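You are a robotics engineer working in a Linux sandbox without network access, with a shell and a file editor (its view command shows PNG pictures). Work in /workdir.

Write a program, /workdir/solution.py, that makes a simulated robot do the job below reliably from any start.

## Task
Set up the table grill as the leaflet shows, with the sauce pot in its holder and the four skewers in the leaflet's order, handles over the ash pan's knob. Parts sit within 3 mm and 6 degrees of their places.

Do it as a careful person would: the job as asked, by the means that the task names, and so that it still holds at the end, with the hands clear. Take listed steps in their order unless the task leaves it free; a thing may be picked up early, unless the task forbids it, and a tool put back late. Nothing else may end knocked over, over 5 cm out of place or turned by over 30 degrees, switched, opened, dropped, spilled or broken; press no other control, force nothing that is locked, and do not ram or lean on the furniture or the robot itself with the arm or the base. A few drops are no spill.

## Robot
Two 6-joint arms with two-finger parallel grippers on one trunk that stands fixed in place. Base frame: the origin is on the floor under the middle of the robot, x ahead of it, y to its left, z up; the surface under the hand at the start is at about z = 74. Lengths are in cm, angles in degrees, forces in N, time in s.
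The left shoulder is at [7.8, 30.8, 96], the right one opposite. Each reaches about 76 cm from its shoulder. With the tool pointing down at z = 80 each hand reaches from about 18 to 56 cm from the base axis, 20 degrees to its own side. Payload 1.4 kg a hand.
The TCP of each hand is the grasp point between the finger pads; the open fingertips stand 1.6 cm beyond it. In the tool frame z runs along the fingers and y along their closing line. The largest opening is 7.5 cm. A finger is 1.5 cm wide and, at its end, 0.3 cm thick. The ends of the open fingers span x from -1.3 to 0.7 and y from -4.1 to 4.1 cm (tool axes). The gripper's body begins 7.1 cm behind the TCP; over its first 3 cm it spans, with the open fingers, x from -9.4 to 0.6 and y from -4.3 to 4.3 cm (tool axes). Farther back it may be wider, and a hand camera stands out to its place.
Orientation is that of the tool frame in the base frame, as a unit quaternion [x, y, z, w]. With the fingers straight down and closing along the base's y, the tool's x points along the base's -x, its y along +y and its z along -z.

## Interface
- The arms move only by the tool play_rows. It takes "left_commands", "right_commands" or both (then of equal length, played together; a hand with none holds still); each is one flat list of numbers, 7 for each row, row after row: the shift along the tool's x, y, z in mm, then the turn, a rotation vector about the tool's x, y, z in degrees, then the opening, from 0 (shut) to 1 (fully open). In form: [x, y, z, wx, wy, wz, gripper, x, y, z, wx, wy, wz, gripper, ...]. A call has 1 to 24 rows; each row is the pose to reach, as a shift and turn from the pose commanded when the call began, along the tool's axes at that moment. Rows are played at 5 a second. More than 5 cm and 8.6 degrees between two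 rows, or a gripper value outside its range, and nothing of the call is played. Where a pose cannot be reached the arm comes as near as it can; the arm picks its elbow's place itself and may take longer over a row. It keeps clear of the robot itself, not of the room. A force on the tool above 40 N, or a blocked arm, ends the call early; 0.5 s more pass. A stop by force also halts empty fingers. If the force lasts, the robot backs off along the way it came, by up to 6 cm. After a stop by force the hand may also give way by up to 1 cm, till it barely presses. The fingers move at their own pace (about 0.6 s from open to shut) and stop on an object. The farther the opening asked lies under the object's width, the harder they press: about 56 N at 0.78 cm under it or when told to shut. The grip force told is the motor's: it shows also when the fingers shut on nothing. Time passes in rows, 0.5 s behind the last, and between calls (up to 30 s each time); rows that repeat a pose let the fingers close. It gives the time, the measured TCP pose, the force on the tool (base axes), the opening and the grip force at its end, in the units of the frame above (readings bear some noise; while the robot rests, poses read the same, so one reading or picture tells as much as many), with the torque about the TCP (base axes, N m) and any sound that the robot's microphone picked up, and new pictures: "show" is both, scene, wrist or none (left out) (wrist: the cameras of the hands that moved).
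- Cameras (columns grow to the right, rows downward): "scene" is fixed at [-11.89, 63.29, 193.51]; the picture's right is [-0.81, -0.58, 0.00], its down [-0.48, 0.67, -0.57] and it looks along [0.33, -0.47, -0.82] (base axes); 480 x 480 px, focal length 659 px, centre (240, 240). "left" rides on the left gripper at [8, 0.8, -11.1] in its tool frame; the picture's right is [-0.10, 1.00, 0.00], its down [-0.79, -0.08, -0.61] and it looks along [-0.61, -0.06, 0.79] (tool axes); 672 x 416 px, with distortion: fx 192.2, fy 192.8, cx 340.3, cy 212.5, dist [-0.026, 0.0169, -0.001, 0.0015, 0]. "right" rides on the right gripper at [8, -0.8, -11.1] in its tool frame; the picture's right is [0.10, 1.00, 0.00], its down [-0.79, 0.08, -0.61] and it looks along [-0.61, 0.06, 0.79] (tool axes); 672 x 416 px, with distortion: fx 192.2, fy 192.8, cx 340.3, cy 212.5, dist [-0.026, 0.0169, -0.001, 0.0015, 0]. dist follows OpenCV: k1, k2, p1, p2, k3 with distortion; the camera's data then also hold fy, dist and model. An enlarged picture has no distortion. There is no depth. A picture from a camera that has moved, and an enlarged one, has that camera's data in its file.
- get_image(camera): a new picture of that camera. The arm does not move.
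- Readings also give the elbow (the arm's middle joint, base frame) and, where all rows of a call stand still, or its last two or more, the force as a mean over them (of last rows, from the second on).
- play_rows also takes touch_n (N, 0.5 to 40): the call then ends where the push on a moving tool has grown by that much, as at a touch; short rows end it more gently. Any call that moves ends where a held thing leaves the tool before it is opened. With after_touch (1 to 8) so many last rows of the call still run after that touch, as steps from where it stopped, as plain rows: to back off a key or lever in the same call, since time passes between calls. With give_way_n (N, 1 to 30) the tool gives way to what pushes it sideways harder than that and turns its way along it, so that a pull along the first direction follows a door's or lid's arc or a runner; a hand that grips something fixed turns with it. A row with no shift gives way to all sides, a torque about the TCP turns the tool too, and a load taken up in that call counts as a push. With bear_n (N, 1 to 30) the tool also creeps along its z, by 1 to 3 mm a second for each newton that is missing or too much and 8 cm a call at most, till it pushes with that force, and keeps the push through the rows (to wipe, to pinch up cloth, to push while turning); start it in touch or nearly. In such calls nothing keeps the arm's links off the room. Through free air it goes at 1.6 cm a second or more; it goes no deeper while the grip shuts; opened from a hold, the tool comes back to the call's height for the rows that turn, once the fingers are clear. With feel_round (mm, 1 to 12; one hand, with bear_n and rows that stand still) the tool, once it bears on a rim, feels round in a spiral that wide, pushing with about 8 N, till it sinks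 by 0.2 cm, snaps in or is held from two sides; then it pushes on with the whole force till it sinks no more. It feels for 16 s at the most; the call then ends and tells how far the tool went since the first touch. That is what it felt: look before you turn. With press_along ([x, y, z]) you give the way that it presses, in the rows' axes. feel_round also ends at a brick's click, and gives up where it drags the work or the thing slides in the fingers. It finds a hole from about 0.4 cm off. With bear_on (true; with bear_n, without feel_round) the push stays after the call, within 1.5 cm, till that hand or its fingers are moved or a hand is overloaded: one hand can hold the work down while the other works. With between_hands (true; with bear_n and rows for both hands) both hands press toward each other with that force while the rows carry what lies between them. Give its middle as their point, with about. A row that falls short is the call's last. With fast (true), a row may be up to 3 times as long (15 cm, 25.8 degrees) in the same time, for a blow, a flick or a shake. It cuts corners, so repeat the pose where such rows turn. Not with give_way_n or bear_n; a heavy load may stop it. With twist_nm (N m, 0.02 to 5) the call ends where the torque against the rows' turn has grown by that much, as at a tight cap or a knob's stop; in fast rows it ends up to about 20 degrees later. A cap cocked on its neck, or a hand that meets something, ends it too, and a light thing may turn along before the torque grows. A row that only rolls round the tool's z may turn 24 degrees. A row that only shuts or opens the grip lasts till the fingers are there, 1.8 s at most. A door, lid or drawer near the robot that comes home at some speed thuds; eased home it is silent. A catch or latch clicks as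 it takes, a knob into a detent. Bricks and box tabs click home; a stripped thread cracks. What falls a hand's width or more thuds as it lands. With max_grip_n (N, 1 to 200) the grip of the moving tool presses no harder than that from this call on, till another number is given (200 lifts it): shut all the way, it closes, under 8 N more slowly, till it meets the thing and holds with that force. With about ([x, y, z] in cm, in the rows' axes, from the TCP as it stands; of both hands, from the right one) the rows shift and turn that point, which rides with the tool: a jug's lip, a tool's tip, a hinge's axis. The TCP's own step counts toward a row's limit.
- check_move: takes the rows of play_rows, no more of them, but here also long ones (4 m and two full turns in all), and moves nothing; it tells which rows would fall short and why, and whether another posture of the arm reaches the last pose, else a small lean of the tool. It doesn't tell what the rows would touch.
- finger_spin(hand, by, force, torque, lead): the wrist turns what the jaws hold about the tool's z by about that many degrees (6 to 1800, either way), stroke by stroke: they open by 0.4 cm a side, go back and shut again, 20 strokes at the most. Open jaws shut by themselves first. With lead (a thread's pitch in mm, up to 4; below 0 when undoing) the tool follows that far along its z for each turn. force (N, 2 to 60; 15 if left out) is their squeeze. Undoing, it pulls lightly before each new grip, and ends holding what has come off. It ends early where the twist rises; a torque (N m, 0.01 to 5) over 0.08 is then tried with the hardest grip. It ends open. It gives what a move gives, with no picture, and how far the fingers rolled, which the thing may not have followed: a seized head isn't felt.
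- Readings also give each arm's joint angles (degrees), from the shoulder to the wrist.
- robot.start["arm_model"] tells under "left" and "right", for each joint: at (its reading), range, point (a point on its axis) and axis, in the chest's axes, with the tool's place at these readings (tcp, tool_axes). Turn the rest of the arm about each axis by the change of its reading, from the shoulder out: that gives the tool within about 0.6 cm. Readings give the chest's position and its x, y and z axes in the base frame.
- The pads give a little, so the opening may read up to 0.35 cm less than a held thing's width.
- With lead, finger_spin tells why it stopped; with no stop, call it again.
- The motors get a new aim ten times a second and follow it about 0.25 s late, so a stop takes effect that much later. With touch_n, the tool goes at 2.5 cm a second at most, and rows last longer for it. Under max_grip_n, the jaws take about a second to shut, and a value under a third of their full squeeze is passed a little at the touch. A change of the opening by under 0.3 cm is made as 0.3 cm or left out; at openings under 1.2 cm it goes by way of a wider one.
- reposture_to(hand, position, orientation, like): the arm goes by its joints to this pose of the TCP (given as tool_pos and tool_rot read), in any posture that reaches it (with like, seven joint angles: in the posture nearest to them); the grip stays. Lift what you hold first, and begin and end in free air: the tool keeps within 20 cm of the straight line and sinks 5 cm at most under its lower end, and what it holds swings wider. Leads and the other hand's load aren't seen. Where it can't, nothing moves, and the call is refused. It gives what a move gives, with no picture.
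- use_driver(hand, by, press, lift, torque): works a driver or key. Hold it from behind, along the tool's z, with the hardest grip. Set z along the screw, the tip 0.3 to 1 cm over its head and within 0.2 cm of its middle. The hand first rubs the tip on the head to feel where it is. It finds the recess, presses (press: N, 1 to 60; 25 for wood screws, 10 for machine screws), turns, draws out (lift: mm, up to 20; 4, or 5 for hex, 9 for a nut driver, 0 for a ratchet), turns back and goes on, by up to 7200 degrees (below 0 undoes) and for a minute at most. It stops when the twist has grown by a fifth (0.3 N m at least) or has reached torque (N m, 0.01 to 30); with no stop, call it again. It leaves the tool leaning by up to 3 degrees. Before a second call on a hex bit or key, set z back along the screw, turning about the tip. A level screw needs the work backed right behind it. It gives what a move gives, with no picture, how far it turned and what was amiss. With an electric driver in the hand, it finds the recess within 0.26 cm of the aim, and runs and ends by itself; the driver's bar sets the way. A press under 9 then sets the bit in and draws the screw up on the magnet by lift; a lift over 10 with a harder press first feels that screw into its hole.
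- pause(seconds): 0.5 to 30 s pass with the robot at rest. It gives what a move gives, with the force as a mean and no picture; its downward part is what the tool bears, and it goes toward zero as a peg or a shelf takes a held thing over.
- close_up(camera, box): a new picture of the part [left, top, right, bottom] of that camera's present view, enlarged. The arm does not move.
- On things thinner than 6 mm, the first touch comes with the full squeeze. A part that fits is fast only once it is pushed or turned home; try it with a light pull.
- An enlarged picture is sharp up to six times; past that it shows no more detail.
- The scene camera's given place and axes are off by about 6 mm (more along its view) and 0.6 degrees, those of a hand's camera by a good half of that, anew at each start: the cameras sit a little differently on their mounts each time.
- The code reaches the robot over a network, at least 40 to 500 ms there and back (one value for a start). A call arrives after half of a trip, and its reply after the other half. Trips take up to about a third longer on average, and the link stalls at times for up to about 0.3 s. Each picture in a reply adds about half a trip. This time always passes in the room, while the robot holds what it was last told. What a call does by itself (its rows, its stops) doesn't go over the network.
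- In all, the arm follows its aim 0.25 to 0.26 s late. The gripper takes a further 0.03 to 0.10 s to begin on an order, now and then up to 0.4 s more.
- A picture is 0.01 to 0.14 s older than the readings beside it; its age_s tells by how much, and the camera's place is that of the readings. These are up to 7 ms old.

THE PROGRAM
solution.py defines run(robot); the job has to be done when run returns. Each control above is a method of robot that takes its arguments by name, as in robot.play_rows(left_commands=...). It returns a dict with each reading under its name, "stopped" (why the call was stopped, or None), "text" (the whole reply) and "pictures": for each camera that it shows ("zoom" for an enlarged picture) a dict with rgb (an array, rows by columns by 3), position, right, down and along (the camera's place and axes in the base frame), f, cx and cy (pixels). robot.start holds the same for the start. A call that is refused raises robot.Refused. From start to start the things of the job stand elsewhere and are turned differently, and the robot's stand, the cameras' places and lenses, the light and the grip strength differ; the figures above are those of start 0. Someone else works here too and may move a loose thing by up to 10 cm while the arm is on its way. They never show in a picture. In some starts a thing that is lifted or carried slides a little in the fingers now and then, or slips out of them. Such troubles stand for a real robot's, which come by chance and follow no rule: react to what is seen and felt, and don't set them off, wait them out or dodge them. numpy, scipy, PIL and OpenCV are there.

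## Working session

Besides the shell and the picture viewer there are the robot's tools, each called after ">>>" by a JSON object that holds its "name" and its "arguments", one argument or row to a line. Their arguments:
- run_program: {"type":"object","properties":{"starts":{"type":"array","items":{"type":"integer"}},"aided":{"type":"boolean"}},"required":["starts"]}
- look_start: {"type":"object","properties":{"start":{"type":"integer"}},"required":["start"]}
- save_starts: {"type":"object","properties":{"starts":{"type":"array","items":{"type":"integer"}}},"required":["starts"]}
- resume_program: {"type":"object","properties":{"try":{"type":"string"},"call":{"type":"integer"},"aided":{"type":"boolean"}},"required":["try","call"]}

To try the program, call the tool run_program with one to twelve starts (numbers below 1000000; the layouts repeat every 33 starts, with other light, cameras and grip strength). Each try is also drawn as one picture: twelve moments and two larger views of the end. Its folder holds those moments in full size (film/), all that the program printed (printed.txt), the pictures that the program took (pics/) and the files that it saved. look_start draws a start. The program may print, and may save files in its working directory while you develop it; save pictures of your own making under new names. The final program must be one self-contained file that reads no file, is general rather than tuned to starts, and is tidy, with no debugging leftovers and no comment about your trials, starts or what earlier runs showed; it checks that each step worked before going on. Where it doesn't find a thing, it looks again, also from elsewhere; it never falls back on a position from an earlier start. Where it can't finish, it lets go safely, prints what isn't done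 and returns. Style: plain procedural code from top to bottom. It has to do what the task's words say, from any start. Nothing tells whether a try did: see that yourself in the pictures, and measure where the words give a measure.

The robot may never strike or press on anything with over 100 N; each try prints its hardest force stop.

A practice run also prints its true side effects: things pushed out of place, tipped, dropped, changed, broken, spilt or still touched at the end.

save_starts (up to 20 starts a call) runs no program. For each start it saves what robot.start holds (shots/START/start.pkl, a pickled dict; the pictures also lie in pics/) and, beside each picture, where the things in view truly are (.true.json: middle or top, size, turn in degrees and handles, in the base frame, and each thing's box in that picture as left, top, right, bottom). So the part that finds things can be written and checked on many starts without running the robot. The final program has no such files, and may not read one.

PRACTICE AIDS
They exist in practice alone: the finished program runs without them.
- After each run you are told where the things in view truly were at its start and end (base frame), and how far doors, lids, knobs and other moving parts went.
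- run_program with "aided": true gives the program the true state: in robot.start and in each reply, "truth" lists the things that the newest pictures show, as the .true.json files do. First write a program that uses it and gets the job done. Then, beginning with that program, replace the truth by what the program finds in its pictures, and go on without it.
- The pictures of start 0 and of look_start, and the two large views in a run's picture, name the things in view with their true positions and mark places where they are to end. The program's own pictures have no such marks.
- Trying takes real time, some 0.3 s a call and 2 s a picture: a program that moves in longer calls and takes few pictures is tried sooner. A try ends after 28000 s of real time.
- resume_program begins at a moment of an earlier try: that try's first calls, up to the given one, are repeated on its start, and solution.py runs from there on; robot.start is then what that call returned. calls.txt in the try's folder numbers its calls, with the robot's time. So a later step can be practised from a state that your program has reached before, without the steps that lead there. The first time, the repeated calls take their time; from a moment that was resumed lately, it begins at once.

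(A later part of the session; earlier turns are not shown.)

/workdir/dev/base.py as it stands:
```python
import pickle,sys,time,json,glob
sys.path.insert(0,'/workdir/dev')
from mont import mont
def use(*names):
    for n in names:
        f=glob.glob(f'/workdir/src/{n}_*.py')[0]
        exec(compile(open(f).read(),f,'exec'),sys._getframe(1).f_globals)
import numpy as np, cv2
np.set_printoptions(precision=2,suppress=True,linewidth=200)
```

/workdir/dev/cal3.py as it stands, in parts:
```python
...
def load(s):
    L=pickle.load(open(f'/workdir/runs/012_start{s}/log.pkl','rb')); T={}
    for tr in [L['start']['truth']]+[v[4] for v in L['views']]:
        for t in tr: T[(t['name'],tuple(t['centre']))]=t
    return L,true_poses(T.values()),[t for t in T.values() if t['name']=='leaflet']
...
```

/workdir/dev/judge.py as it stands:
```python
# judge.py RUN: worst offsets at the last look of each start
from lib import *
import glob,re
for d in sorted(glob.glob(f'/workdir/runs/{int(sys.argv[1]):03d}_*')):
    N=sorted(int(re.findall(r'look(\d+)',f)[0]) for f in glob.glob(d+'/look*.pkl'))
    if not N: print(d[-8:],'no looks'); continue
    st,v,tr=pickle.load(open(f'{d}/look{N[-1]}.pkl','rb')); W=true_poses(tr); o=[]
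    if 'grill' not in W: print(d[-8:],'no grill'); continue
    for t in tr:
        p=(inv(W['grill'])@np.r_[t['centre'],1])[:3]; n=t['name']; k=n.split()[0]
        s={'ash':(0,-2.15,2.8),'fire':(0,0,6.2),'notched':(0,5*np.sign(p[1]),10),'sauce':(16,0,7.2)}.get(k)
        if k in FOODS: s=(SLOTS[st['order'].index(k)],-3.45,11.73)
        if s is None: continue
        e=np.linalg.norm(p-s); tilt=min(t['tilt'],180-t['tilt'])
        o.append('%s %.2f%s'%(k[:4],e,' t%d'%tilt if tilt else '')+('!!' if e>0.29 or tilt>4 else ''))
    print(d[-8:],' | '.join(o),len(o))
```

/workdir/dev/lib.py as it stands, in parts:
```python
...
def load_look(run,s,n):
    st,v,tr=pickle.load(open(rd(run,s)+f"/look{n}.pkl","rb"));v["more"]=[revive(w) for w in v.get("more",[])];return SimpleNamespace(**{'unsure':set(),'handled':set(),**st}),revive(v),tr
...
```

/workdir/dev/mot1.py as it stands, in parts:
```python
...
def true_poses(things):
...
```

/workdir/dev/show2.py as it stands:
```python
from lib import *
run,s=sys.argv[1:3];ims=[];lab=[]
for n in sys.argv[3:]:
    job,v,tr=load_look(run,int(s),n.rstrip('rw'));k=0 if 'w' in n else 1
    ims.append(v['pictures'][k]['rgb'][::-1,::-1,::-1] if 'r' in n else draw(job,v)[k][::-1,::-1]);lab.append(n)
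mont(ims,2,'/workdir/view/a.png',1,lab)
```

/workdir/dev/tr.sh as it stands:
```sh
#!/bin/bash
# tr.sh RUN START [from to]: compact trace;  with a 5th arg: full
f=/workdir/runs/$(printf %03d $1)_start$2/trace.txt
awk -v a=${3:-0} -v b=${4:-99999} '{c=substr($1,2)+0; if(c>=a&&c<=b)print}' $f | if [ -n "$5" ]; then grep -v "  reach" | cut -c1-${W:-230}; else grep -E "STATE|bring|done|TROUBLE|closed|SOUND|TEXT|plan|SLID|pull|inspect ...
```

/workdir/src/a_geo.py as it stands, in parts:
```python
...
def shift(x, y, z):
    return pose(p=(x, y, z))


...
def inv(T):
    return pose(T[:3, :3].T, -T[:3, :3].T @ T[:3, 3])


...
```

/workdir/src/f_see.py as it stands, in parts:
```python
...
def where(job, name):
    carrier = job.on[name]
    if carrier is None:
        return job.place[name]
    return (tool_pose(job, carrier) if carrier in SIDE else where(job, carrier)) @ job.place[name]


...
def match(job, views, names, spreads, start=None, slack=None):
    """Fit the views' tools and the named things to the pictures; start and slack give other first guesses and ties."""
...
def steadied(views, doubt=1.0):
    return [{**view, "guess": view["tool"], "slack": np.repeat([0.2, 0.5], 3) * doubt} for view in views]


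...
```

>>> {"name": "run_program", "arguments": {
  "starts": [130,109,110,112,114,116,117,118,122,124,125,129],
  "aided": true
}}

```text
start 130: the program ran to its end; ended at 1549 s after 631 calls; force stops 0; side effects: none; picture: runs/034_start130/film.png
truly, at the start (base frame, cm): table grill middle [54.5, -13.2, 78.6], turned -71.0 degrees; ash pan middle [44.2, 19.4, 75.4], turned -157.0 degrees; fire grate middle [71.1, 15.7, 75.6], turned -154.0 degrees; notched rail middle [51.3, 39.2, 77.4], turned 6.0 degrees; notched rail middle [51.8, 34.8, 77.4], turned 6.0 degrees; sausage skewer middle [55.3, -47.1, 77.3], turned -81.0 degrees; maize skewer middle [53.8, -37.6, 77.3], turned -81.0 degrees; pepper skewer middle [56.0, -51.8, 77.3], turned -81.0 degrees; cheese skewer middle [54.6, -42.3, 77.3], turned -81.0 degrees; sauce pot middle [35.8, -18.4, 76.2], turned -176.0 degrees; rail stand middle [51.6, 37.0, 75.0], turned -84.0 degrees; skewer rest middle [58.4, -44.2, 76.3], turned -81.0 degrees
truly, at the end (base frame, cm): table grill middle [46.5, -14.1, 78.6], turned -72.0 degrees; ash pan middle [43.4, -11.7, 76.8], turned -72.0 degrees; fire grate middle [45.4, -11.1, 80.2], turned 107.0 degrees; notched rail middle [50.3, -9.6, 84.0], turned -72.0 degrees; notched rail middle [40.8, -12.7, 84.0], turned -72.0 degrees; sausage skewer middle [40.0, -5.4, 85.7], turned -72.0 degrees; maize skewer middle [41.5, -9.9, 85.7], turned -72.0 degrees; pepper skewer middle [43.0, -14.4, 85.7], turned -72.0 degrees; cheese skewer middle [44.3, -19.1, 85.7], turned -72.0 degrees; sauce pot middle [50.5, -26.4, 81.2], turned -94.0 degrees; rail stand middle [50.6, 36.9, 75.0], turned -84.0 degrees; skewer rest middle [58.3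, -44.2, 76.3], turned -81.0 degrees
The grill is set up.

start 109: the program ran to its end; ended at 1263 s after 597 calls; force stops 0; side effects: none; picture: runs/034_start109/film.png
truly, at the start (base frame, cm): table grill middle [52.8, -23.9, 78.6], turned -83.0 degrees; ash pan middle [43.0, 8.3, 75.4], turned -102.0 degrees; fire grate middle [67.5, 2.8, 75.6], turned -178.0 degrees; notched rail middle [55.7, 28.3, 77.4], turned 2.0 degrees; notched rail middle [55.9, 23.9, 77.4], turned 2.0 degrees; sausage skewer middle [38.4, -58.8, 77.3], turned -89.0 degrees; maize skewer middle [38.3, -49.2, 77.3], turned -89.0 degrees; pepper skewer middle [38.4, -63.6, 77.3], turned -89.0 degrees; cheese skewer middle [38.3, -54.0, 77.3], turned -89.0 degrees; sauce pot middle [38.8, -19.9, 76.2], turned -158.0 degrees; rail stand middle [55.8, 26.1, 75.0], turned -88.0 degrees; skewer rest middle [41.8, -56.4, 76.3], turned -89.0 degrees
truly, at the end (base frame, cm): table grill middle [49.3, -19.8, 78.6], turned -62.0 degrees; ash pan middle [46.1, -18.3, 76.8], turned -62.0 degrees; fire grate middle [47.8, -17.2, 80.2], turned 118.0 degrees; notched rail middle [52.3, -14.8, 84.0], turned -62.0 degrees; notched rail middle [43.5, -19.5, 84.0], turned -62.0 degrees; sausage skewer middle [41.3, -12.4, 85.7], turned -62.0 degrees; maize skewer middle [43.6, -16.7, 85.7], turned -62.0 degrees; pepper skewer middle [46.0, -20.9, 85.7], turned -62.0 degrees; cheese skewer middle [48.2, -25.1, 85.7], turned -62.0 degrees; sauce pot middle [55.5, -31.2, 81.2], turned 132.0 degrees; skewer rest middle [41.8, -56.4, 76.3], turned -89.0 degrees; rail stand middle [53.6, 26.2, 75.0], turned -88.0 degrees
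The grill is set up.

start 110: the program ran to its end; ended at 1873 s after 774 calls; force stops 0; side effects: none; picture: runs/034_start110/film.png
truly, at the start (base frame, cm): table grill middle [56.9, -20.0, 78.6], turned -1.0 degrees; ash pan middle [50.8, 7.5, 75.4], turned 89.0 degrees; fire grate middle [74.5, 6.6, 75.6], turned 40.0 degrees; notched rail middle [54.3, 29.3, 77.4], turned 0.0 degrees; notched rail middle [54.3, 24.9, 77.4], turned 0.0 degrees; sausage skewer middle [47.9, -58.6, 77.3], turned -124.0 degrees; maize skewer middle [53.3, -50.7, 77.3], turned -124.0 degrees; pepper skewer middle [45.2, -62.6, 77.3], turned -124.0 degrees; cheese skewer middle [50.6, -54.7, 77.3], turned -124.0 degrees; sauce pot middle [46.2, -7.2, 76.2], turned 2.0 degrees; rail stand middle [54.3, 27.1, 75.0], turned -90.0 degrees
truly, at the end (base frame, cm): table grill middle [51.1, -19.6, 78.6], turned -62.0 degrees; ash pan middle [47.9, -18.0, 76.8], turned -62.0 degrees; fire grate middle [49.7, -17.0, 80.2], turned -62.0 degrees; notched rail middle [54.1, -14.5, 84.0], turned -62.0 degrees; notched rail middle [45.2, -19.1, 84.0], turned -62.0 degrees; sausage skewer middle [43.2, -12.0, 85.7], turned -62.0 degrees; maize skewer middle [45.4, -16.2, 85.7], turned -62.0 degrees; pepper skewer middle [47.7, -20.5, 85.7], turned -62.0 degrees; cheese skewer middle [50.0, -24.8, 85.7], turned -62.0 degrees; sauce pot middle [57.1, -31.0, 81.2], turned -134.0 degrees; skewer rest middle [52.1, -58.6, 76.3], turned -124.0 degrees; rail stand middle [53.0, 27.1, 75.0], turned -90.0 degrees
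The grill is set up.

start 112: the program ran to its end; ended at 1436 s after 615 calls; force stops 0; side effects: none; picture: runs/034_start112/film.png
truly, at the start (base frame, cm): table grill middle [48.4, -7.5, 78.6], turned 16.0 degrees; ash pan middle [40.6, 14.8, 75.4], turned -98.0 degrees; fire grate middle [59.9, 16.8, 75.6], turned -94.0 degrees; notched rail middle [56.7, 37.6, 77.4], turned -10.0 degrees; notched rail middle [55.9, 33.3, 77.4], turned -10.0 degrees; sausage skewer middle [47.8, -48.5, 77.3], turned -81.0 degrees; maize skewer middle [56.9, -30.2, 75.4], turned -113.0 degrees; pepper skewer middle [48.5, -53.3, 77.3], turned -81.0 degrees; cheese skewer middle [47.1, -43.8, 77.3], turned -81.0 degrees; sauce pot middle [38.7, -28.3, 76.2], turned 178.0 degrees; skewer rest middle [50.9, -45.6, 76.3], turned -81.0 degrees; rail stand middle [56.3, 35.4, 75.0], turned -100.0 degrees
truly, at the end (base frame, cm): table grill middle [43.3, -3.2, 78.6], turned -64.0 degrees; ash pan middle [40.0, -1.2, 76.8], turned -64.0 degrees; fire grate middle [42.1, -0.4, 80.2], turned -64.0 degrees; notched rail middle [46.6, 1.6, 84.0], turned -64.0 degrees; notched rail middle [37.5, -2.7, 84.0], turned -65.0 degrees; sausage skewer middle [35.9, 4.6, 85.7], turned -64.0 degrees; maize skewer middle [37.7, 0.2, 85.7], turned -64.0 degrees; pepper skewer middle [39.9, -4.2, 85.7], turned -65.0 degrees; cheese skewer middle [42.0, -8.4, 85.7], turned -65.0 degrees; sauce pot middle [49.0, -15.0, 81.2], turned 143.0 degrees; skewer rest middle [50.9, -45.6, 76.3], turned -81.0 degrees; rail stand middle [55.9, 35.5, 75.0], turned -100.0 degrees
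Setback: the grate is not seen where it was
The grill is set up.

start 114: the program ran to its end; ended at 1404 s after 636 calls; force stops 0; side effects: none; picture: runs/034_start114/film.png
truly, at the start (base frame, cm): table grill middle [40.0, -8.0, 78.6], turned -90.0 degrees; ash pan middle [32.2, 21.5, 75.4], turned -82.0 degrees; fire grate middle [56.7, 26.6, 75.6], turned 180.0 degrees; notched rail middle [42.5, 41.6, 77.4], turned 0.0 degrees; notched rail middle [42.5, 37.2, 77.4], turned 0.0 degrees; sausage skewer middle [35.9, -45.1, 77.3], turned -116.0 degrees; maize skewer middle [51.7, -9.8, 75.4], turned -10.0 degrees; pepper skewer middle [33.8, -49.4, 77.3], turned -116.0 degrees; cheese skewer middle [38.0, -40.8, 77.3], turned -116.0 degrees; sauce pot middle [26.6, -2.0, 76.2], turned 32.0 degrees; rail stand middle [42.5, 39.4, 75.0], turned -90.0 degrees; skewer rest middle [40.0, -44.5, 76.3], turned -116.0 degrees
truly, at the end (base frame, cm): table grill middle [44.8, -14.1, 78.6], turned -67.0 degrees; ash pan middle [41.6, -12.0, 76.8], turned -67.0 degrees; fire grate middle [43.5, -11.3, 80.2], turned 113.0 degrees; notched rail middle [48.2, -9.4, 84.0], turned -67.0 degrees; notched rail middle [39.0, -13.2, 84.0], turned -67.0 degrees; sausage skewer middle [37.6, -6.0, 85.7], turned -67.0 degrees; maize skewer middle [39.6, -10.5, 85.7], turned -67.0 degrees; pepper skewer middle [41.3, -14.8, 85.7], turned -67.0 degrees; cheese skewer middle [43.2, -19.2, 85.7], turned -67.0 degrees; sauce pot middle [49.9, -26.1, 81.2], turned -140.0 degrees; skewer rest middle [40.0, -44.5, 76.3], turned -116.0 degrees; rail stand middle [42.0, 39.3, 75.0], turned -90.0 degrees
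Setback: the ash pan is not seen where it was
The grill is set up.

start 116: the program ran to its end; ended at 1200 s after 556 calls; force stops 0; side effects: none; picture: runs/034_start116/film.png
truly, at the start (base frame, cm): table grill middle [52.6, -1.9, 78.6], turned -179.0 degrees; ash pan middle [38.8, 17.6, 75.4], turned 1.0 degrees; fire grate middle [62.6, 24.2, 75.6], turned 3.0 degrees; notched rail middle [46.6, 42.8, 77.4], turned 13.0 degrees; notched rail middle [47.6, 38.5, 77.4], turned 13.0 degrees; sausage skewer middle [40.6, -39.9, 77.3], turned -90.0 degrees; maize skewer middle [55.6, -22.0, 75.4], turned -85.0 degrees; pepper skewer middle [40.6, -44.7, 77.3], turned -90.0 degrees; cheese skewer middle [40.6, -35.1, 77.3], turned -90.0 degrees; sauce pot middle [39.7, -19.6, 76.2], turned -114.0 degrees; skewer rest middle [44.1, -37.5, 76.3], turned -90.0 degrees; rail stand middle [47.1, 40.6, 75.0], turned -77.0 degrees
truly, at the end (base frame, cm): table grill middle [45.7, -0.5, 78.6], turned -59.0 degrees; ash pan middle [42.3, 1.2, 76.8], turned -59.0 degrees; fire grate middle [44.3, 2.1, 80.2], turned -59.0 degrees; notched rail middle [48.4, 4.6, 84.0], turned -59.0 degrees; notched rail middle [39.9, -0.4, 84.0], turned -59.0 degrees; sausage skewer middle [37.6, 6.5, 85.8], turned -59.0 degrees; maize skewer middle [40.0, 2.5, 85.8], turned -59.0 degrees; pepper skewer middle [42.5, -1.6, 85.8], turned -59.0 degrees; cheese skewer middle [44.9, -5.7, 85.8], turned -59.0 degrees; sauce pot middle [52.5, -11.5, 81.2], turned -22.0 degrees; skewer rest middle [44.1, -37.5, 76.3], turned -90.0 degrees; rail stand middle [46.8, 40.5, 75.0], turned -77.0 degrees
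The grill is set up.

start 117: the program ran to its end; ended at 1456 s after 640 calls; force stops 0; side effects: none; picture: runs/034_start117/film.png
truly, at the start (base frame, cm): table grill middle [52.4, -13.2, 78.6], turned -106.0 degrees; ash pan middle [35.3, 16.6, 75.4], turned 167.0 degrees; fire grate middle [53.5, 16.0, 75.6], turned -90.0 degrees; notched rail middle [44.1, 34.7, 77.4], turned 2.0 degrees; notched rail middle [44.3, 30.3, 77.4], turned 2.0 degrees; sausage skewer middle [42.5, -47.6, 77.3], turned -79.0 degrees; maize skewer middle [40.6, -38.2, 77.3], turned -79.0 degrees; pepper skewer middle [43.4, -52.3, 77.3], turned -79.0 degrees; cheese skewer middle [41.5, -42.9, 77.3], turned -79.0 degrees; sauce pot middle [30.7, -6.7, 76.2], turned -133.0 degrees; rail stand middle [44.2, 32.5, 75.0], turned -88.0 degrees; skewer rest middle [45.4, -44.5, 76.3], turned -79.0 degrees
truly, at the end (base frame, cm): table grill middle [49.7, -16.8, 78.6], turned -65.0 degrees; ash pan middle [46.5, -15.0, 76.8], turned -65.0 degrees; fire grate middle [48.4, -14.1, 80.2], turned -65.0 degrees; notched rail middle [43.9, -16.2, 84.0], turned -65.0 degrees; notched rail middle [52.9, -11.9, 84.0], turned -65.0 degrees; sausage skewer middle [42.1, -8.9, 85.7], turned -65.0 degrees; maize skewer middle [44.2, -13.3, 85.7], turned -65.0 degrees; pepper skewer middle [46.2, -17.6, 85.7], turned -65.0 degrees; cheese skewer middle [48.3, -22.1, 85.7], turned -65.0 degrees; sauce pot middle [55.1, -28.5, 81.2], turned 150.0 degrees; rail stand middle [43.3, 32.5, 75.0], turned -88.0 degrees; skewer rest middle [45.4, -44.5, 76.3], turned -79.0 degrees
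The grill is set up.

start 118: the program ran to its end; ended at 1388 s after 600 calls; force stops 0; side effects: none; picture: runs/034_start118/film.png
truly, at the start (base frame, cm): table grill middle [48.9, 4.7, 78.6], turned 2.0 degrees; ash pan middle [40.8, 22.2, 75.4], turned 5.0 degrees; fire grate middle [64.1, 27.2, 75.6], turned -16.0 degrees; notched rail middle [48.1, 51.1, 77.4], turned -17.0 degrees; notched rail middle [46.8, 46.9, 77.4], turned -17.0 degrees; sausage skewer middle [50.2, -22.2, 77.3], turned -98.0 degrees; maize skewer middle [51.6, -12.7, 77.3], turned -98.0 degrees; pepper skewer middle [49.5, -27.0, 77.3], turned -98.0 degrees; cheese skewer middle [50.9, -17.5, 77.3], turned -98.0 degrees; sauce pot middle [34.1, -10.0, 76.2], turned -155.0 degrees; rail stand middle [47.4, 49.0, 75.0], turned -107.0 degrees; skewer rest middle [54.0, -20.3, 76.3], turned -98.0 degrees
truly, at the end (base frame, cm): table grill middle [43.1, 6.4, 78.6], turned -57.0 degrees; ash pan middle [39.8, 7.6, 76.8], turned -57.0 degrees; fire grate middle [41.4, 8.8, 80.2], turned -57.0 degrees; notched rail middle [45.7, 11.6, 84.0], turned -58.0 degrees; notched rail middle [37.3, 6.2, 84.0], turned -58.0 degrees; sausage skewer middle [34.7, 13.1, 85.7], turned -57.0 degrees; maize skewer middle [37.4, 9.2, 85.7], turned -57.0 degrees; pepper skewer middle [39.9, 5.1, 85.7], turned -57.0 degrees; cheese skewer middle [42.5, 1.0, 85.7], turned -57.0 degrees; sauce pot middle [50.2, -4.5, 81.2], turned -104.0 degrees; rail stand middle [47.2, 48.9, 75.0], turned -107.0 degrees
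The grill is set up.

start 122: the program ran to its end; ended at 1853 s after 785 calls; force stops 0; side effects: none; picture: runs/034_start122/film.png
truly, at the start (base frame, cm): table grill middle [42.2, -9.4, 78.6], turned 175.0 degrees; ash pan middle [32.0, 10.6, 75.4], turned -109.0 degrees; fire grate middle [59.7, 13.5, 75.6], turned -38.0 degrees; notched rail middle [43.6, 33.6, 77.4], turned 8.0 degrees; notched rail middle [44.3, 29.2, 77.4], turned 8.0 degrees; sausage skewer middle [30.6, -52.8, 77.3], turned -103.0 degrees; maize skewer middle [31.0, -29.5, 75.4], turned -48.0 degrees; pepper skewer middle [29.5, -57.4, 77.3], turned -103.0 degrees; cheese skewer middle [31.7, -48.1, 77.3], turned -103.0 degrees; sauce pot middle [50.2, -35.9, 76.2], turned -6.0 degrees; skewer rest middle [34.5, -51.2, 76.3], turned -103.0 degrees; rail stand middle [43.9, 31.4, 75.0], turned -82.0 degrees
truly, at the end (base frame, cm): table grill middle [47.0, -13.0, 78.6], turned -65.0 degrees; ash pan middle [43.7, -11.0, 76.8], turned -65.0 degrees; fire grate middle [45.8, -10.3, 80.2], turned 115.0 degrees; notched rail middle [41.1, -12.3, 84.0], turned -65.0 degrees; notched rail middle [50.2, -8.1, 84.0], turned -65.0 degrees; sausage skewer middle [39.5, -5.2, 85.7], turned -65.0 degrees; maize skewer middle [41.6, -9.3, 85.7], turned 115.0 degrees; pepper skewer middle [43.5, -13.8, 85.7], turned -66.0 degrees; cheese skewer middle [45.5, -18.1, 85.7], turned -65.0 degrees; sauce pot middle [52.5, -24.7, 81.2], turned -3.0 degrees; skewer rest middle [34.5, -51.2, 76.3], turned -103.0 degrees; rail stand middle [43.5, 31.3, 75.0], turned -82.0 degrees
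Setback: the ash pan is not seen where it was
Setback: the left arm was stopped: stopped in row 7 (left hand): the held thing left the tool; the commanded pose is now the measured one
Setback: the grate does not go into its place
Setback: the right arm was stopped: stopped in row 18 (right hand): the held thing left the tool; the commanded pose is now the measured one
The grill is set up.

start 124: the program ran to its end; ended at 1316 s after 606 calls; force stops 0; side effects: none; picture: runs/034_start124/film.png
truly, at the start (base frame, cm): table grill middle [50.0, -8.1, 78.6], turned -90.0 degrees; ash pan middle [38.1, 23.8, 75.4], turned -90.0 degrees; fire grate middle [63.4, 21.0, 75.6], turned -57.0 degrees; notched rail middle [48.0, 40.0, 77.4], turned 0.0 degrees; notched rail middle [48.0, 35.6, 77.4], turned 0.0 degrees; sausage skewer middle [45.5, -40.7, 77.3], turned -90.0 degrees; maize skewer middle [45.5, -31.1, 77.3], turned -90.0 degrees; pepper skewer middle [45.5, -45.5, 77.3], turned -90.0 degrees; cheese skewer middle [45.5, -35.9, 77.3], turned -90.0 degrees; sauce pot middle [32.7, -14.9, 76.2], turned 158.0 degrees; rail stand middle [48.0, 37.8, 75.0], turned -90.0 degrees
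truly, at the end (base frame, cm): table grill middle [46.5, -4.7, 78.6], turned -72.0 degrees; ash pan middle [43.5, -2.2, 76.8], turned -72.0 degrees; fire grate middle [45.6, -1.8, 80.2], turned -72.0 degrees; notched rail middle [40.9, -3.3, 84.0], turned -72.0 degrees; notched rail middle [50.3, -0.2, 84.0], turned -72.0 degrees; sausage skewer middle [40.0, 4.0, 85.7], turned -72.0 degrees; maize skewer middle [41.6, -0.5, 85.7], turned -72.0 degrees; pepper skewer middle [43.0, -5.1, 85.7], turned -72.0 degrees; cheese skewer middle [44.4, -9.6, 85.7], turned -72.0 degrees; sauce pot middle [50.6, -17.0, 81.2], turned 65.0 degrees; rail stand middle [47.3, 37.7, 75.0], turned -91.0 degrees; skewer rest middle [49.0, -38.3, 76.3], turned -90.0 degrees
Setback: the right arm was stopped: stopped in row 11 (right hand): the held thing left the tool; the commanded pose is now the measured one
The grill is set up.

start 125: the program ran to its end; ended at 1570 s after 725 calls; force stops 0; side effects: none; picture: runs/034_start125/film.png
truly, at the start (base frame, cm): table grill middle [57.2, -24.2, 78.6], turned -90.0 degrees; ash pan middle [51.7, 6.4, 75.4], turned 8.0 degrees; fire grate middle [74.3, 4.9, 75.6], turned 177.0 degrees; notched rail middle [54.2, 24.5, 77.4], turned -7.0 degrees; notched rail middle [53.7, 20.2, 77.4], turned -7.0 degrees; sausage skewer middle [46.9, -59.1, 77.3], turned -110.0 degrees; maize skewer middle [50.2, -50.0, 77.3], turned -110.0 degrees; pepper skewer middle [45.3, -63.6, 77.3], turned -110.0 degrees; cheese skewer middle [48.5, -54.6, 77.3], turned -110.0 degrees; sauce pot middle [43.9, -36.2, 76.2], turned 112.0 degrees; rail stand middle [53.9, 22.3, 75.0], turned -97.0 degrees; skewer rest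 middle [51.0, -58.0, 76.3], turned -110.0 degrees
truly, at the end (base frame, cm): table grill middle [49.9, -17.2, 78.6], turned -69.0 degrees; ash pan middle [46.9, -15.2, 76.8], turned -69.0 degrees; fire grate middle [48.9, -14.3, 80.2], turned 111.0 degrees; notched rail middle [44.2, -16.1, 84.0], turned -69.0 degrees; notched rail middle [53.5, -12.5, 84.0], turned -69.0 degrees; sausage skewer middle [43.1, -8.8, 85.7], turned -69.0 degrees; maize skewer middle [44.8, -13.2, 85.7], turned -69.0 degrees; pepper skewer middle [46.4, -17.7, 85.7], turned -69.0 degrees; cheese skewer middle [48.2, -22.2, 85.7], turned -69.0 degrees; sauce pot middle [54.7, -29.2, 81.2], turned 20.0 degrees; rail stand middle [52.0, 22.6, 75.0], turned -96.0 degrees; skewer rest middle [51.0, -58.0, 76.3], turned -110.0 degrees
The grill is set up.

start 129: the program ran to its end; ended at 1253 s after 600 calls; force stops 0; side effects: none; picture: runs/034_start129/film.png
truly, at the start (base frame, cm): table grill middle [41.0, -8.3, 78.6], turned -94.0 degrees; ash pan middle [32.8, 22.5, 75.4], turned 71.0 degrees; fire grate middle [58.9, 17.9, 75.6], turned 180.0 degrees; notched rail middle [43.9, 42.7, 77.4], turned -7.0 degrees; notched rail middle [43.4, 38.4, 77.4], turned -7.0 degrees; sausage skewer middle [40.3, -45.9, 77.3], turned -90.0 degrees; maize skewer middle [40.3, -36.3, 77.3], turned -90.0 degrees; pepper skewer middle [40.3, -50.7, 77.3], turned -90.0 degrees; cheese skewer middle [40.3, -41.1, 77.3], turned -90.0 degrees; sauce pot middle [55.4, -0.1, 76.2], turned 177.0 degrees; skewer rest middle [43.7, -43.5, 76.3], turned -90.0 degrees; rail stand middle [43.7, 40.6, 75.0], turned -97.0 degrees; leaflet middle [69.2, -29.8, 87.3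], turned -80.0 degrees
truly, at the end (base frame, cm): table grill middle [40.2, -10.4, 78.6], turned -33.0 degrees; ash pan middle [36.6, -10.7, 76.8], turned -33.0 degrees; fire grate middle [37.6, -8.9, 80.2], turned 147.0 degrees; notched rail middle [34.8, -12.9, 84.0], turned -33.0 degrees; notched rail middle [40.3, -4.6, 84.0], turned -33.0 degrees; sausage skewer middle [29.7, -7.8, 85.7], turned -33.0 degrees; maize skewer middle [33.8, -10.4, 85.7], turned -33.0 degrees; pepper skewer middle [37.7, -13.0, 85.7], turned -33.0 degrees; cheese skewer middle [41.7, -15.7, 85.7], turned -33.0 degrees; sauce pot middle [51.1, -17.4, 81.2], turned -78.0 degrees; skewer rest middle [43.7, -43.5, 76.3], turned -90.0 degrees; rail stand middle [43.4, 40.4, 75.0], turned -97.0 degrees; leaflet middle [69.2, -29.8, 87.3], turned -80.0 degrees
The grill is set up.
```

```bash
cd /workdir/dev; ./py judge.py 34 2>&1 | tail -30; for s in 130 122; do ./tr.sh 34 $s | grep -E "grate|TROUBLE|SLID|SOUND" | head -40; done
```

```text
start109 ash 0.23 | fire 0.12 | notc 0.04 | notc 0.07 | saus 0.15 | maiz 0.14 | pepp 0.08 | chee 0.03 | sauc 0.13 9
start110 ash 0.15 | fire 0.10 | notc 0.06 | notc 0.16 | saus 0.18 | maiz 0.23 | pepp 0.16 | chee 0.09 | sauc 0.09 9
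start112 ash 0.20 | fire 0.15 | notc 0.20 | notc 0.06 | saus 0.22 | maiz 0.11 | pepp 0.08 | chee 0.06 | sauc 0.16 9
start114 ash 0.14 | fire 0.11 | notc 0.06 | notc 0.05 | saus 0.04 | maiz 0.13 | pepp 0.09 | chee 0.09 | sauc 0.09 9
start116 ash 0.19 | fire 0.17 | notc 0.09 t2 | notc 0.08 | saus 0.15 | maiz 0.14 | pepp 0.17 | chee 0.15 | sauc 0.16 9
start117 ash 0.07 | fire 0.07 | notc 0.06 | notc 0.05 t1 | saus 0.16 | maiz 0.08 | pepp 0.12 | chee 0.09 | sauc 0.08 9
start118 ash 0.25 | fire 0.16 | notc 0.11 | notc 0.06 | saus 0.08 | maiz 0.20 | pepp 0.07 | chee 0.06 | sauc 0.06 9
start122 ash 0.16 | fire 0.11 | notc 0.09 | notc 0.05 | saus 0.06 | maiz 0.22 | pepp 0.12 | chee 0.18 | sauc 0.05 9
start124 ash 0.26 | fire 0.04 | notc 0.11 | notc 0.06 | saus 0.06 | maiz 0.11 | pepp 0.06 | chee 0.15 | sauc 0.10 9
start125 ash 0.13 | fire 0.11 | notc 0.08 | notc 0.07 | saus 0.12 | maiz 0.17 | pepp 0.14 | chee 0.12 | sauc 0.18 9
start129 ash 0.20 | fire 0.17 | notc 0.12 | notc 0.09 | saus 0.10 | maiz 0.09 | pepp 0.10 | chee 0.18 | sauc 0.07 9
start130 ash 0.20 | fire 0.19 | notc 0.06 | notc 0.04 | saus 0.06 | maiz 0.09 | pepp 0.15 | chee 0.20 | sauc 0.02 9
[191 509 737] STATE grate
[191 509 737] bring grate inf left 0 True
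[211 575 806] done grate None
[211 575 806] STATE grate
[217 586 822] STATE grate
[217 586 822] bring grate 2.15 left 5 True
[229 617 850] closed grate 0.78 [-0.03  0.   -0.18  0.3   0.04 -0.03]
[284 739 1005] done grate [-0.04 -0.08  0.15  0.4 ]
[284 739 1005] STATE grate
[293 762 1028] inspected ash p [-0.09 -0.02  0.01  0.03] grate [-0.09 -0.1   0.12  0.56]
[293 762 1028] STATE grate
[364 941 1227]   SLID second rail [0.54 0.54 0.34 0.65] [ 0.06  0.01 -0.57 -0.04 -1.63 -0.01]
[429 1097 1401] inspected ash p [-0.12 -0.02  0.01  0.06] grate [-0.09 -0.06  0.09  0.37] first [0.11 0.02 0.1  0.23] secon [0.02 0.06 0.01 0.1 ] pot [0.04 0.12 0.01 0.37
[629 1539 1855] inspected ash p [-0.13 -0.   -0.01  0.07] grate [-0.08 -0.05  0.09  0.4 ] first [0.09 0.02 0.07 0.19] secon [0.03 0.04 0.02 0.12] pot [0.03 0.09 0.04 0.53
[31 108 253] TROUBLE the ash pan is not seen where it was
[197 500 788] STATE grate
[197 500 788] bring grate 1.41 left 10 True
[212 540 829] closed grate 0.78 [-0.07  0.03 -0.01  0.04  0.07 -0.  ]
[215 550 843] TROUBLE the left arm was stopped: stopped in row 7 (left hand): the held thing left the tool; the commanded pose is now the measured one
[217 557 848] STATE grate
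[222 565 860] STATE grate
[222 565 860] bring grate 1.76 left 11 True
[236 600 893] closed grate 0.78 [-0.07  0.03  0.02 -0.07  0.08  0.01]
[313 763 1120] TROUBLE the grate does not go into its place
[315 773 1129] STATE grate
[315 773 1130] bring grate 7.16 left 11 False
[329 805 1163] done grate None
[329 805 1163] STATE grate
[329 805 1163] bring grate 0.00 right 1 True
[345 848 1197] closed grate 0.77 [-0.02 -0.05  0.11  0.01  0.01  0.13]
[381 942 1298] done grate [0.04 0.07 0.16 0.41]
[381 942 1298] STATE grate
[387 956 1310] inspected ash p [-0.2  -0.01  0.02  0.11] grate [0.16 0.07 0.11 0.23]
[387 956 1310] STATE grate
[528 1263 1664] inspected ash p [-0.2  -0.02  0.02  0.17] grate [0.16 0.07 0.1  0.27] first [-0.08  0.    0.09  0.28] secon [0.05 0.07 0.01 0.46] pot [0.08 0.12 0.1  2.59
[561 1347 1743]   SLID sausage [0.6  0.77 0.46 0.46] [-0.02  0.01  0.   -0.    3.3   0.03]
[649 1555 1932] TROUBLE the right arm was stopped: stopped in row 18 (right hand): the held thing left the tool; the commanded pose is now the measured one
[783 1843 2227] inspected ash p [-0.21 -0.02  0.01  0.11] grate [0.19 0.07 0.09 0.39] first [-0.01  0.01  0.05  0.23] secon [ 0.03  0.08 -0.    0.39] pot [0.07 0.13 0.02 
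```

```bash
cd /workdir/dev; W=170 ./tr.sh 34 122 236 315 f | grep -E "look|home" | sed -e 's/corr [^*]*//' | head -32; echo; W=170 ./tr.sh 34 130 229 284 f | grep -E "look|home" | sed -e 's/corr [^*]*//'| head -24
```

```text
[245 618 922] look 38 lr *grill 0.54/5670 *grate 0.67/26928 maize 0.46/334 peppe 0.47/921  | grate true [ -1.94 -10.69  11.5 ] err [ 0.48 -0.02  0.02] yaw 0
[252 639 945] look 39 lr *grill 0.66/4233 *grate 0.72/22853 sausa 0.42/483  | grate true [-0.3  -0.09 12.  ] err [ 0.21  0.08 -0.09] yaw -0.1 tilt 0 est 0.4
[252 639 945] home grill grate 5.60 [0.09 0.2 ]
[256 646 956] look 40 lr *grill 0.74/7627 *grate 0.81/21778 sausa 0.36/471 peppe 0.48/542  | grate true [-0.04  0.01  9.8 ] err [-0.02 -0.05  0.12] yaw 0.2 
[256 646 956] home grill grate 3.60 [0.1  0.18]
[261 656 970] look 41 lr *grill 0.64/8467 *grate 0.67/2466 leafl 0.49/690  | grate true [-0.04  0.23  6.3 ] err [-1.78 -0.13  0.06] yaw 0.1 tilt 0 est 0.3
[261 656 970] home grill grate 0.35 [1.83 0.2 ]
[265 663 983] look 42 lr *grill 0.67/8509 *grate 0.75/13053  | grate true [0.4  0.24 6.6 ] err [-1.77  0.07  0.11] yaw 0.3 tilt 2 est 1.9
[265 663 983] home grill grate 0.35 [1.44 0.51]
[272 681 1006] look 43 lr *grill 0.71/4108 *grate 0.79/22503 leafl 0.46/1007 sausa 0.47/526 peppe 0.49/648  | grate true [ 1.94 -0.25 12.  ] err [-1.79  0.1
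[272 681 1006] home grill grate 5.60 [0.24 0.35]
[278 694 1023] look 44 lr *grill 0.71/3600 *grate 0.79/22446 sausa 0.44/514 peppe 0.50/636  | grate true [ 1.53 -0.18 11.6 ] err [-1.81  0.11  0.07] yaw 0.0
[278 694 1023] home grill grate 5.60 [0.28 0.15]
[283 703 1035] look 45 lr *grill 0.74/3593 *grate 0.79/22412 sausa 0.46/524 peppe 0.49/643  | grate true [ 1.84  0.01 11.6 ] err [-1.81  0.03  0.11] yaw 0.0
[283 703 1035] home grill grate 5.60 [0.07 0.07]
[287 709 1045] look 46 lr *grill 0.76/6064 *grate 0.78/22190 sausa 0.38/494  | grate true [ 2.37  0.21 10.5 ] err [-1.8   0.02  0.05] yaw 0.1 tilt 2 est 1.8
[287 709 1045] home grill grate 3.60 [0.62 1.05]
[293 724 1064] look 47 lr *grill 0.69/4133 *grate 0.80/22360 sausa 0.46/520  | grate true [ 1.45 -0.36 11.2 ] err [-1.83  0.07  0.09] yaw -0.2 tilt 1 est 0.
[293 724 1064] home grill grate 5.60 [0.5  0.61]
[299 736 1079] look 48 lr *grill 0.69/3631 *grate 0.80/22232 sausa 0.46/518 peppe 0.48/651  | grate true [ 1.67 -0.13 11.5 ] err [-1.75  0.07  0.11] yaw 0.1
[299 736 1079] home grill grate 5.60 [0.12 0.21]
[303 743 1090] look 49 lr *grill 0.77/5937 *grate 0.79/22021 sausa 0.37/492  | grate true [ 2.29  0.02 10.6 ] err [-1.73  0.07  0.02] yaw -0.1 tilt 2 est 1.
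[303 743 1090] home grill grate 3.60 [0.58 1.08]
[309 757 1108] look 50 lr *grill 0.72/3884 *grate 0.80/22164 sausa 0.45/525 peppe 0.47/654  | grate true [ 1.89 -0.12 11.8 ] err [-1.82  0.03  0.05] yaw 0.0
[309 757 1108] home grill grate 5.60 [0.12 0.08]
[313 763 1120] look 51 lr *grill 0.75/6011 *grate 0.79/22046 sausa 0.40/492 peppe 0.49/589  | grate true [ 2.46  0.16 10.6 ] err [-1.8   0.02 -0.02] yaw -0.
[313 763 1120] home grill grate 3.60 [0.72 1.09]

[238 636 883] look 36 lr *grill 0.61/5914 *grate 0.83/27795 peppe 0.47/640  | grate true [ -1.96 -10.88  11.6 ] err [ 0.   -0.02  0.23] yaw -0.1 tilt 4 est 
[247 664 913] look 37 lr *grill 0.67/3911 *grate 0.83/23499  | grate true [ 0.17 -0.12 11.7 ] err [0.04 0.09 0.12] yaw -0.0 tilt 1 est 0.5
[247 664 913] home grill grate 5.60 [0.22 0.12]
[251 669 920] look 38 lr *grill 0.71/3874 *grate 0.84/23445  | grate true [ 0.17 -0.12 11.9 ] err [ 0.02 -0.    0.02] yaw -0.1 tilt 1 est 0.3
[251 669 920] home grill grate 5.60 [0.25 0.21]
[256 682 935] look 39 l *grill 0.49/796 *grate 0.84/17669  | grate true [-0.17 -0.21 11.5 ] err [0.17 0.05 0.12] yaw 0.0 tilt 0 est 0.6
[256 682 935] home grill grate 5.60 [0.16 0.26]
[259 688 943] look 40 l *grill 0.74/4380 *grate 0.84/17380  | grate true [-0.02 -0.05  9.8 ] err [0.02 0.06 0.06] yaw -0.1 tilt 0 est 0.4
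[259 688 943] home grill grate 3.60 [0.01 0.16]
[265 701 961] look 41 lr *grill 0.71/8370 *grate 0.73/2597  | grate true [-0.21  0.01  6.2 ] err [0.03 0.02 0.07] yaw 0.2 tilt 0 est 0.1
[265 701 961] home grill grate 0.35 [0.21 0.26]
[271 714 977] look 42 lr *grill 0.57/8490 *grate 0.72/6015  | grate true [0.14 0.1  6.7 ] err [-0.01  0.03  0.1 ] yaw 0.1 tilt 0 est 0.4
[271 714 977] home grill grate 0.35 [0.21 0.34]
[277 727 993] look 43 lr *grill 0.69/8380 *grate 0.73/2655  | grate true [-0.14 -0.12  6.2 ] err [0.03 0.1  0.09] yaw 0.8 tilt 0 est 0.2
[277 727 993] home grill grate 0.35 [0.14 0.26]
[284 739 1005] look 44 lr *grill 0.75/7495 skewe 0.43/774 *grate 0.65/11757 peppe 0.47/611  | grate true [-0.14 -0.12  6.2 ] err [0.1  0.04 0.12] yaw 0.8 ti
```

```bash
cd /workdir/dev; W=200 ./tr.sh 34 122 256 262 f | grep -v "home"; ./py show2.py 34 122 41 41w 45 45w; grep -h RIVAL ../runs/03[2-4]_*/trace.txt | grep -v rail | cut -c1-150
```

```text
[256 646 956] look 40 lr corr 0.23 0.3 *grill 0.74/7627 *grate 0.81/21778 sausa 0.36/471 peppe 0.48/542  | grate true [-0.04  0.01  9.8 ] err [-0.02 -0.05  0.12] yaw 0.2 tilt 0 est 0.2
[261 656 969]   RIVAL grate [0.61 0.51 0.63] [ 1.82 -0.04  0.02 -0.01  0.16  0.06]
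[261 656 970] look 41 lr corr 0.06 0.2 *grill 0.64/8467 *grate 0.67/2466 leafl 0.49/690  | grate true [-0.04  0.23  6.3 ] err [-1.78 -0.13  0.06] yaw 0.1 tilt 0 est 0.3
[237 535 574]   RIVAL grate [0.75 0.77 0.67] [-1.81  0.01 -0.06  0.08 -0.05 -0.11]
[198 529 576]   RIVAL grate [0.49 0.49 0.47] [-1.94 -0.02 -0.28  0.04  0.84  0.15]
[208 551 604]   RIVAL grate [0.77 0.69 0.78] [ 1.83  0.08 -0.08 -0.03  0.    0.01]
[97 270 353]   RIVAL grate [0.52 0.46 0.52] [ 2.03  0.2   0.01 -0.01  0.03  0.41]
[103 282 363]   RIVAL grate [0.74 0.81 0.7 ] [-1.8   0.03  0.   -0.    0.    0.04]
[116 309 392]   RIVAL grate [0.79 0.77 0.8 ] [ 1.82 -0.11 -0.08  0.11  0.05  0.06]
[309 736 831]   RIVAL grate [0.76 0.81 0.72] [-1.77 -0.    0.01 -0.01  0.03  0.11]
[344 811 923]   RIVAL grate [0.69 0.71 0.66] [-1.72 -0.17  0.11  0.27 -1.09 -0.04]
[348 817 933]   RIVAL grate [0.78 0.71 0.79] [ 1.85  0.02 -0.06 -0.05 -0.36  0.05]
[235 528 583]   RIVAL grate [0.72 0.8  0.58] [-1.82  0.04  0.    0.01  0.01 -0.14]
[267 656 840]   RIVAL grate [0.76 0.69 0.77] [ 1.7  -0.1   0.01 -0.03  0.05 -0.29]
[228 521 599]   RIVAL grate [0.54 0.74 0.52] [-1.86 -0.09  0.12 -0.34  0.   -0.38]
[239 543 625]   RIVAL grate [0.71 0.59 0.75] [ 1.93  0.06  0.01  0.02 -0.04  0.31]
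[325 859 1104]   RIVAL grate [0.48 0.54 0.54] [-1.75  0.1   0.01  0.01  0.01 -0.8 ]
[328 865 1111]   RIVAL grate [0.49 0.52 0.52] [ 1.7  -0.01  0.02 -0.   -0.02  0.01]
[331 871 1116]   RIVAL grate [0.47 0.48 0.45] [-1.74  0.   -0.02  0.    0.06 -0.04]
[346 906 1158]   RIVAL grate [0.49 0.43 0.51] [ 1.68  0.23 -0.07 -0.03 -0.24 -0.54]
[261 656 969]   RIVAL grate [0.61 0.51 0.63] [ 1.82 -0.04  0.02 -0.01  0.16  0.06]
[355 875 1229]   RIVAL grate [0.75 0.76 0.69] [-2.07  0.1  -0.07  0.35 -0.31  0.62]
```

View /workdir/view/a.png

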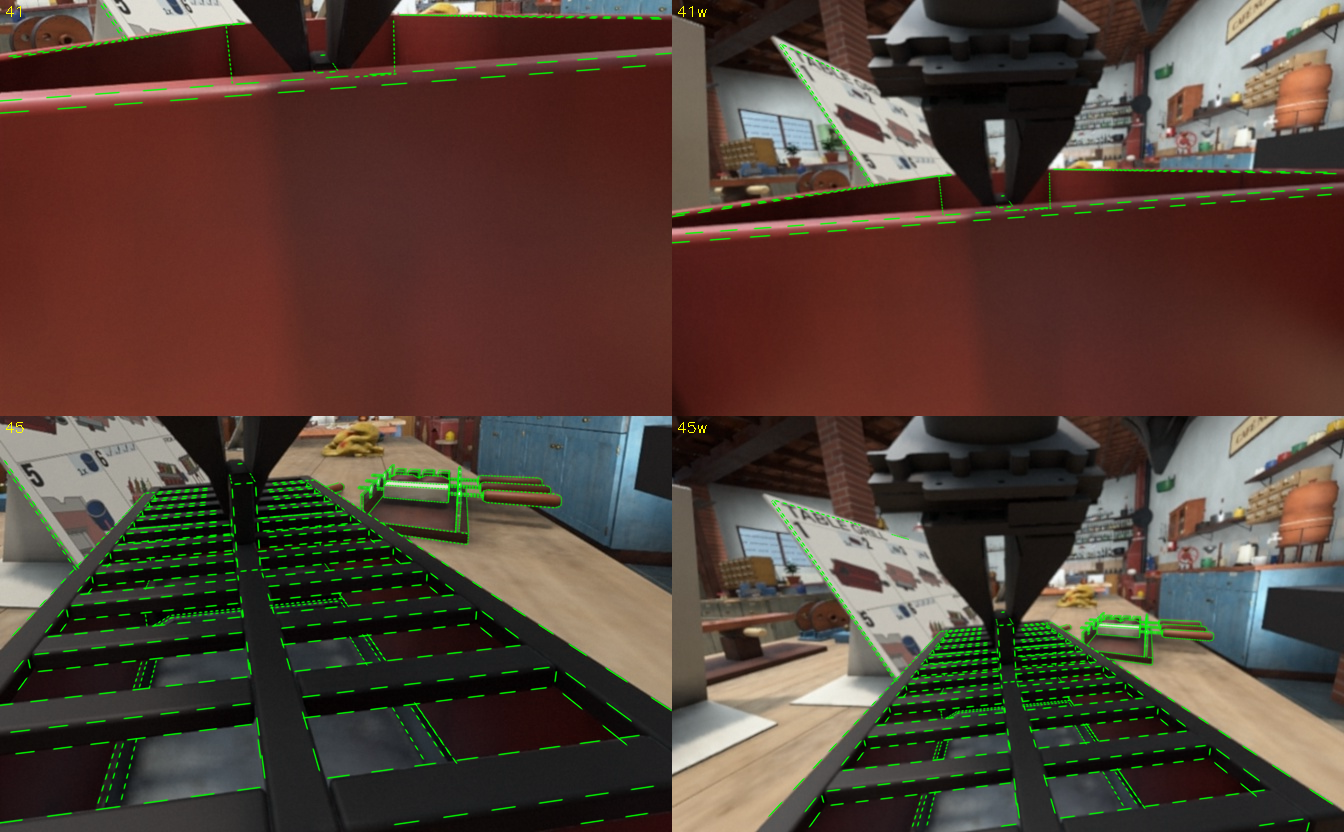

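```bash
cd /workdir/dev; cat > /tmp/q.py <<'E'
from lib import *
import glob,re
np.set_printoptions(precision=2,suppress=True,linewidth=220)
for run in (28,30,31,32,33,34):
  for d in sorted(glob.glob(f'/workdir/runs/{run:03d}_*')):
    if not os.path.exists(d+'/trace.txt'): continue
    L=open(d+'/trace.txt').read().split('\n')
    for i,l in enumerate(L):
        if 'RIVAL grate' in l:
            nx=[m for m in L[i:] if '] look ' in m][0]; n=int(re.findall(r'look (\d+)',nx)[0])
            st,v,tr=pickle.load(open(f'{d}/look{n}.pkl','rb'))
            if not tr: continue
            job=SimpleNamespace(**st); W=true_poses(tr)
            e=None
            if 'grate' in W:
                ref=[r for r in ('grill','rail stand','skewer rest') if r in W]
                if ref:
                    a=(inv(W[ref[0]])@W['grate'])[:3,3]; b=(inv(where(job,ref[0]))@where(job,'grate'))[:3,3]; e=np.linalg.norm(a-b)
            print(run,d[-3:],n,job.on['grate'],re.findall(r'RIVAL grate (\[.*?\])',l)[0],re.findall(r'grate [\d.]+/\d+',nx),'err',None if e is None else round(e,1))
E
./py /tmp/q.py
```

```text
28 rt4 37 None [0.66 0.8  0.67] ['grate 0.86/9551'] err 1.7
30 t11 33 None [0.58 0.63 0.46] ['grate 0.72/12142'] err 0.1
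30 t13 34 None [0.72 0.58 0.79] ['grate 0.83/15976'] err 0.2
31 t13 28 None [0.72 0.79 0.62] ['grate 0.83/16463'] err 0.3
32 101 33 left [0.75 0.77 0.67] ['grate 0.81/22673'] err 0.1
32 108 30 left [0.49 0.49 0.47] ['grate 0.77/20626'] err 1.8
32 108 32 left [0.77 0.69 0.78] ['grate 0.82/22586'] err 0.2
32 111 13 None [0.52 0.46 0.52] ['grate 0.87/13062'] err 1.6
32 111 15 None [0.74 0.81 0.7 ] ['grate 0.85/14599'] err 0.4
32 111 18 left [0.79 0.77 0.8 ] ['grate 0.84/16273'] err 1.4
32 111 52 None [0.76 0.81 0.72] ['grate 0.85/13864'] err 0.2
32 111 58 left [0.69 0.71 0.66] ['grate 0.77/20279'] err 1.8
32 111 59 left [0.78 0.71 0.79] ['grate 0.83/21431'] err 0.1
32 113 38 None [0.72 0.8  0.58] ['grate 0.84/8374'] err 0.6
33 111 43 None [0.76 0.69 0.77] ['grate 0.83/13668'] err 0.2
33 152 38 right [0.54 0.74 0.52] ['grate 0.76/2389'] err 1.9
33 152 40 right [0.71 0.59 0.75] ['grate 0.79/19072'] err 0.1
34 110 46 None [0.48 0.54 0.54] ['grate 0.59/13326'] err 2.3
34 110 47 None [0.49 0.52 0.52] ['grate 0.57/16181'] err 0.5
34 110 48 None [0.47 0.48 0.45] ['grate 0.56/15339'] err 2.3
34 110 50 right [0.49 0.43 0.51] ['grate 0.75/22488'] err 0.4
34 122 41 left [0.61 0.51 0.63] ['grate 0.67/2466'] err 1.8
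34 122 58 right [0.75 0.76 0.69] ['grate 0.76/23363'] err 0.2
```

```bash
cd /workdir/dev; nproc; cat > /tmp/q.py <<'E'
from lib import *
import glob,re
from multiprocessing import Pool
np.set_printoptions(precision=2,suppress=True,linewidth=220)
def one(a):
    run,s,n=a
    job,v,tr=load_look(run,s,n)
    if not tr or job.on['grate']=='grill' or 'grate' in job.lost: return
    W=true_poses(tr); ref=[r for r in ('grill','rail stand','skewer rest') if r in W]
    if 'grate' not in W or not ref: return
    d=(inv(where(job,'grate'))@where(job,ref[0])@inv(W[ref[0]])@W['grate'])[:3,3]
    k=int(np.rint(d[0]/1.805))
    if abs(d[0]-1.805*k)>0.6 or abs(k)>1: return
    views=[v]+v['more']; P=job.place['grate']@shift(1.805*k,0,0); out=[]
    for j in (0,-1,1):
        job.place['grate']=P@shift(1.805*j,0,0)
        poses,sh=match(job,steadied(views,0.005),['grate'],(0.2,0.15,0.1,0.08))
        out.append(sh.get('grate',(0,0)))
    return run,s,n,job.on['grate'] is not None,k,np.array(out)
J=[]
for run in (32,33,34):
  for d in sorted(glob.glob(f'/workdir/runs/{run:03d}_*')):
    for l in open(d+'/trace.txt'):
        if '] look ' in l and '*grate' in l: J.append((run,int(d.split('start')[1]),int(re.findall(r'look (\d+)',l)[0])))
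with Pool(4) as p: R=[r for r in p.map(one,J) if r]
pickle.dump(R,open('/tmp/R.pkl','wb'))
for held in (False,True):
  for lo,hi in ((0,4000),(4000,8000),(8000,15000),(15000,99999)):
    m=[r[5][0,0]-r[5][1:,0].max() for r in R if r[3]==held and lo<r[5][0,1]<=hi]
    if m: print(held,lo,hi,len(m),np.round(np.percentile(m,[0,3,10,50,90]),3).tolist())
E
timeout 560 ./py /tmp/q.py
```

```text
2
False 8000 15000 108 [-0.002, 0.007, 0.009, 0.062, 0.123]
False 15000 99999 80 [-0.019, -0.004, 0.001, 0.011, 0.107]
True 0 4000 19 [-0.044, -0.019, 0.003, 0.066, 0.108]
True 4000 8000 7 [-0.002, -0.001, 0.003, 0.024, 0.084]
True 8000 15000 38 [0.001, 0.002, 0.004, 0.013, 0.095]
True 15000 99999 241 [-0.019, -0.004, 0.002, 0.02, 0.085]
```

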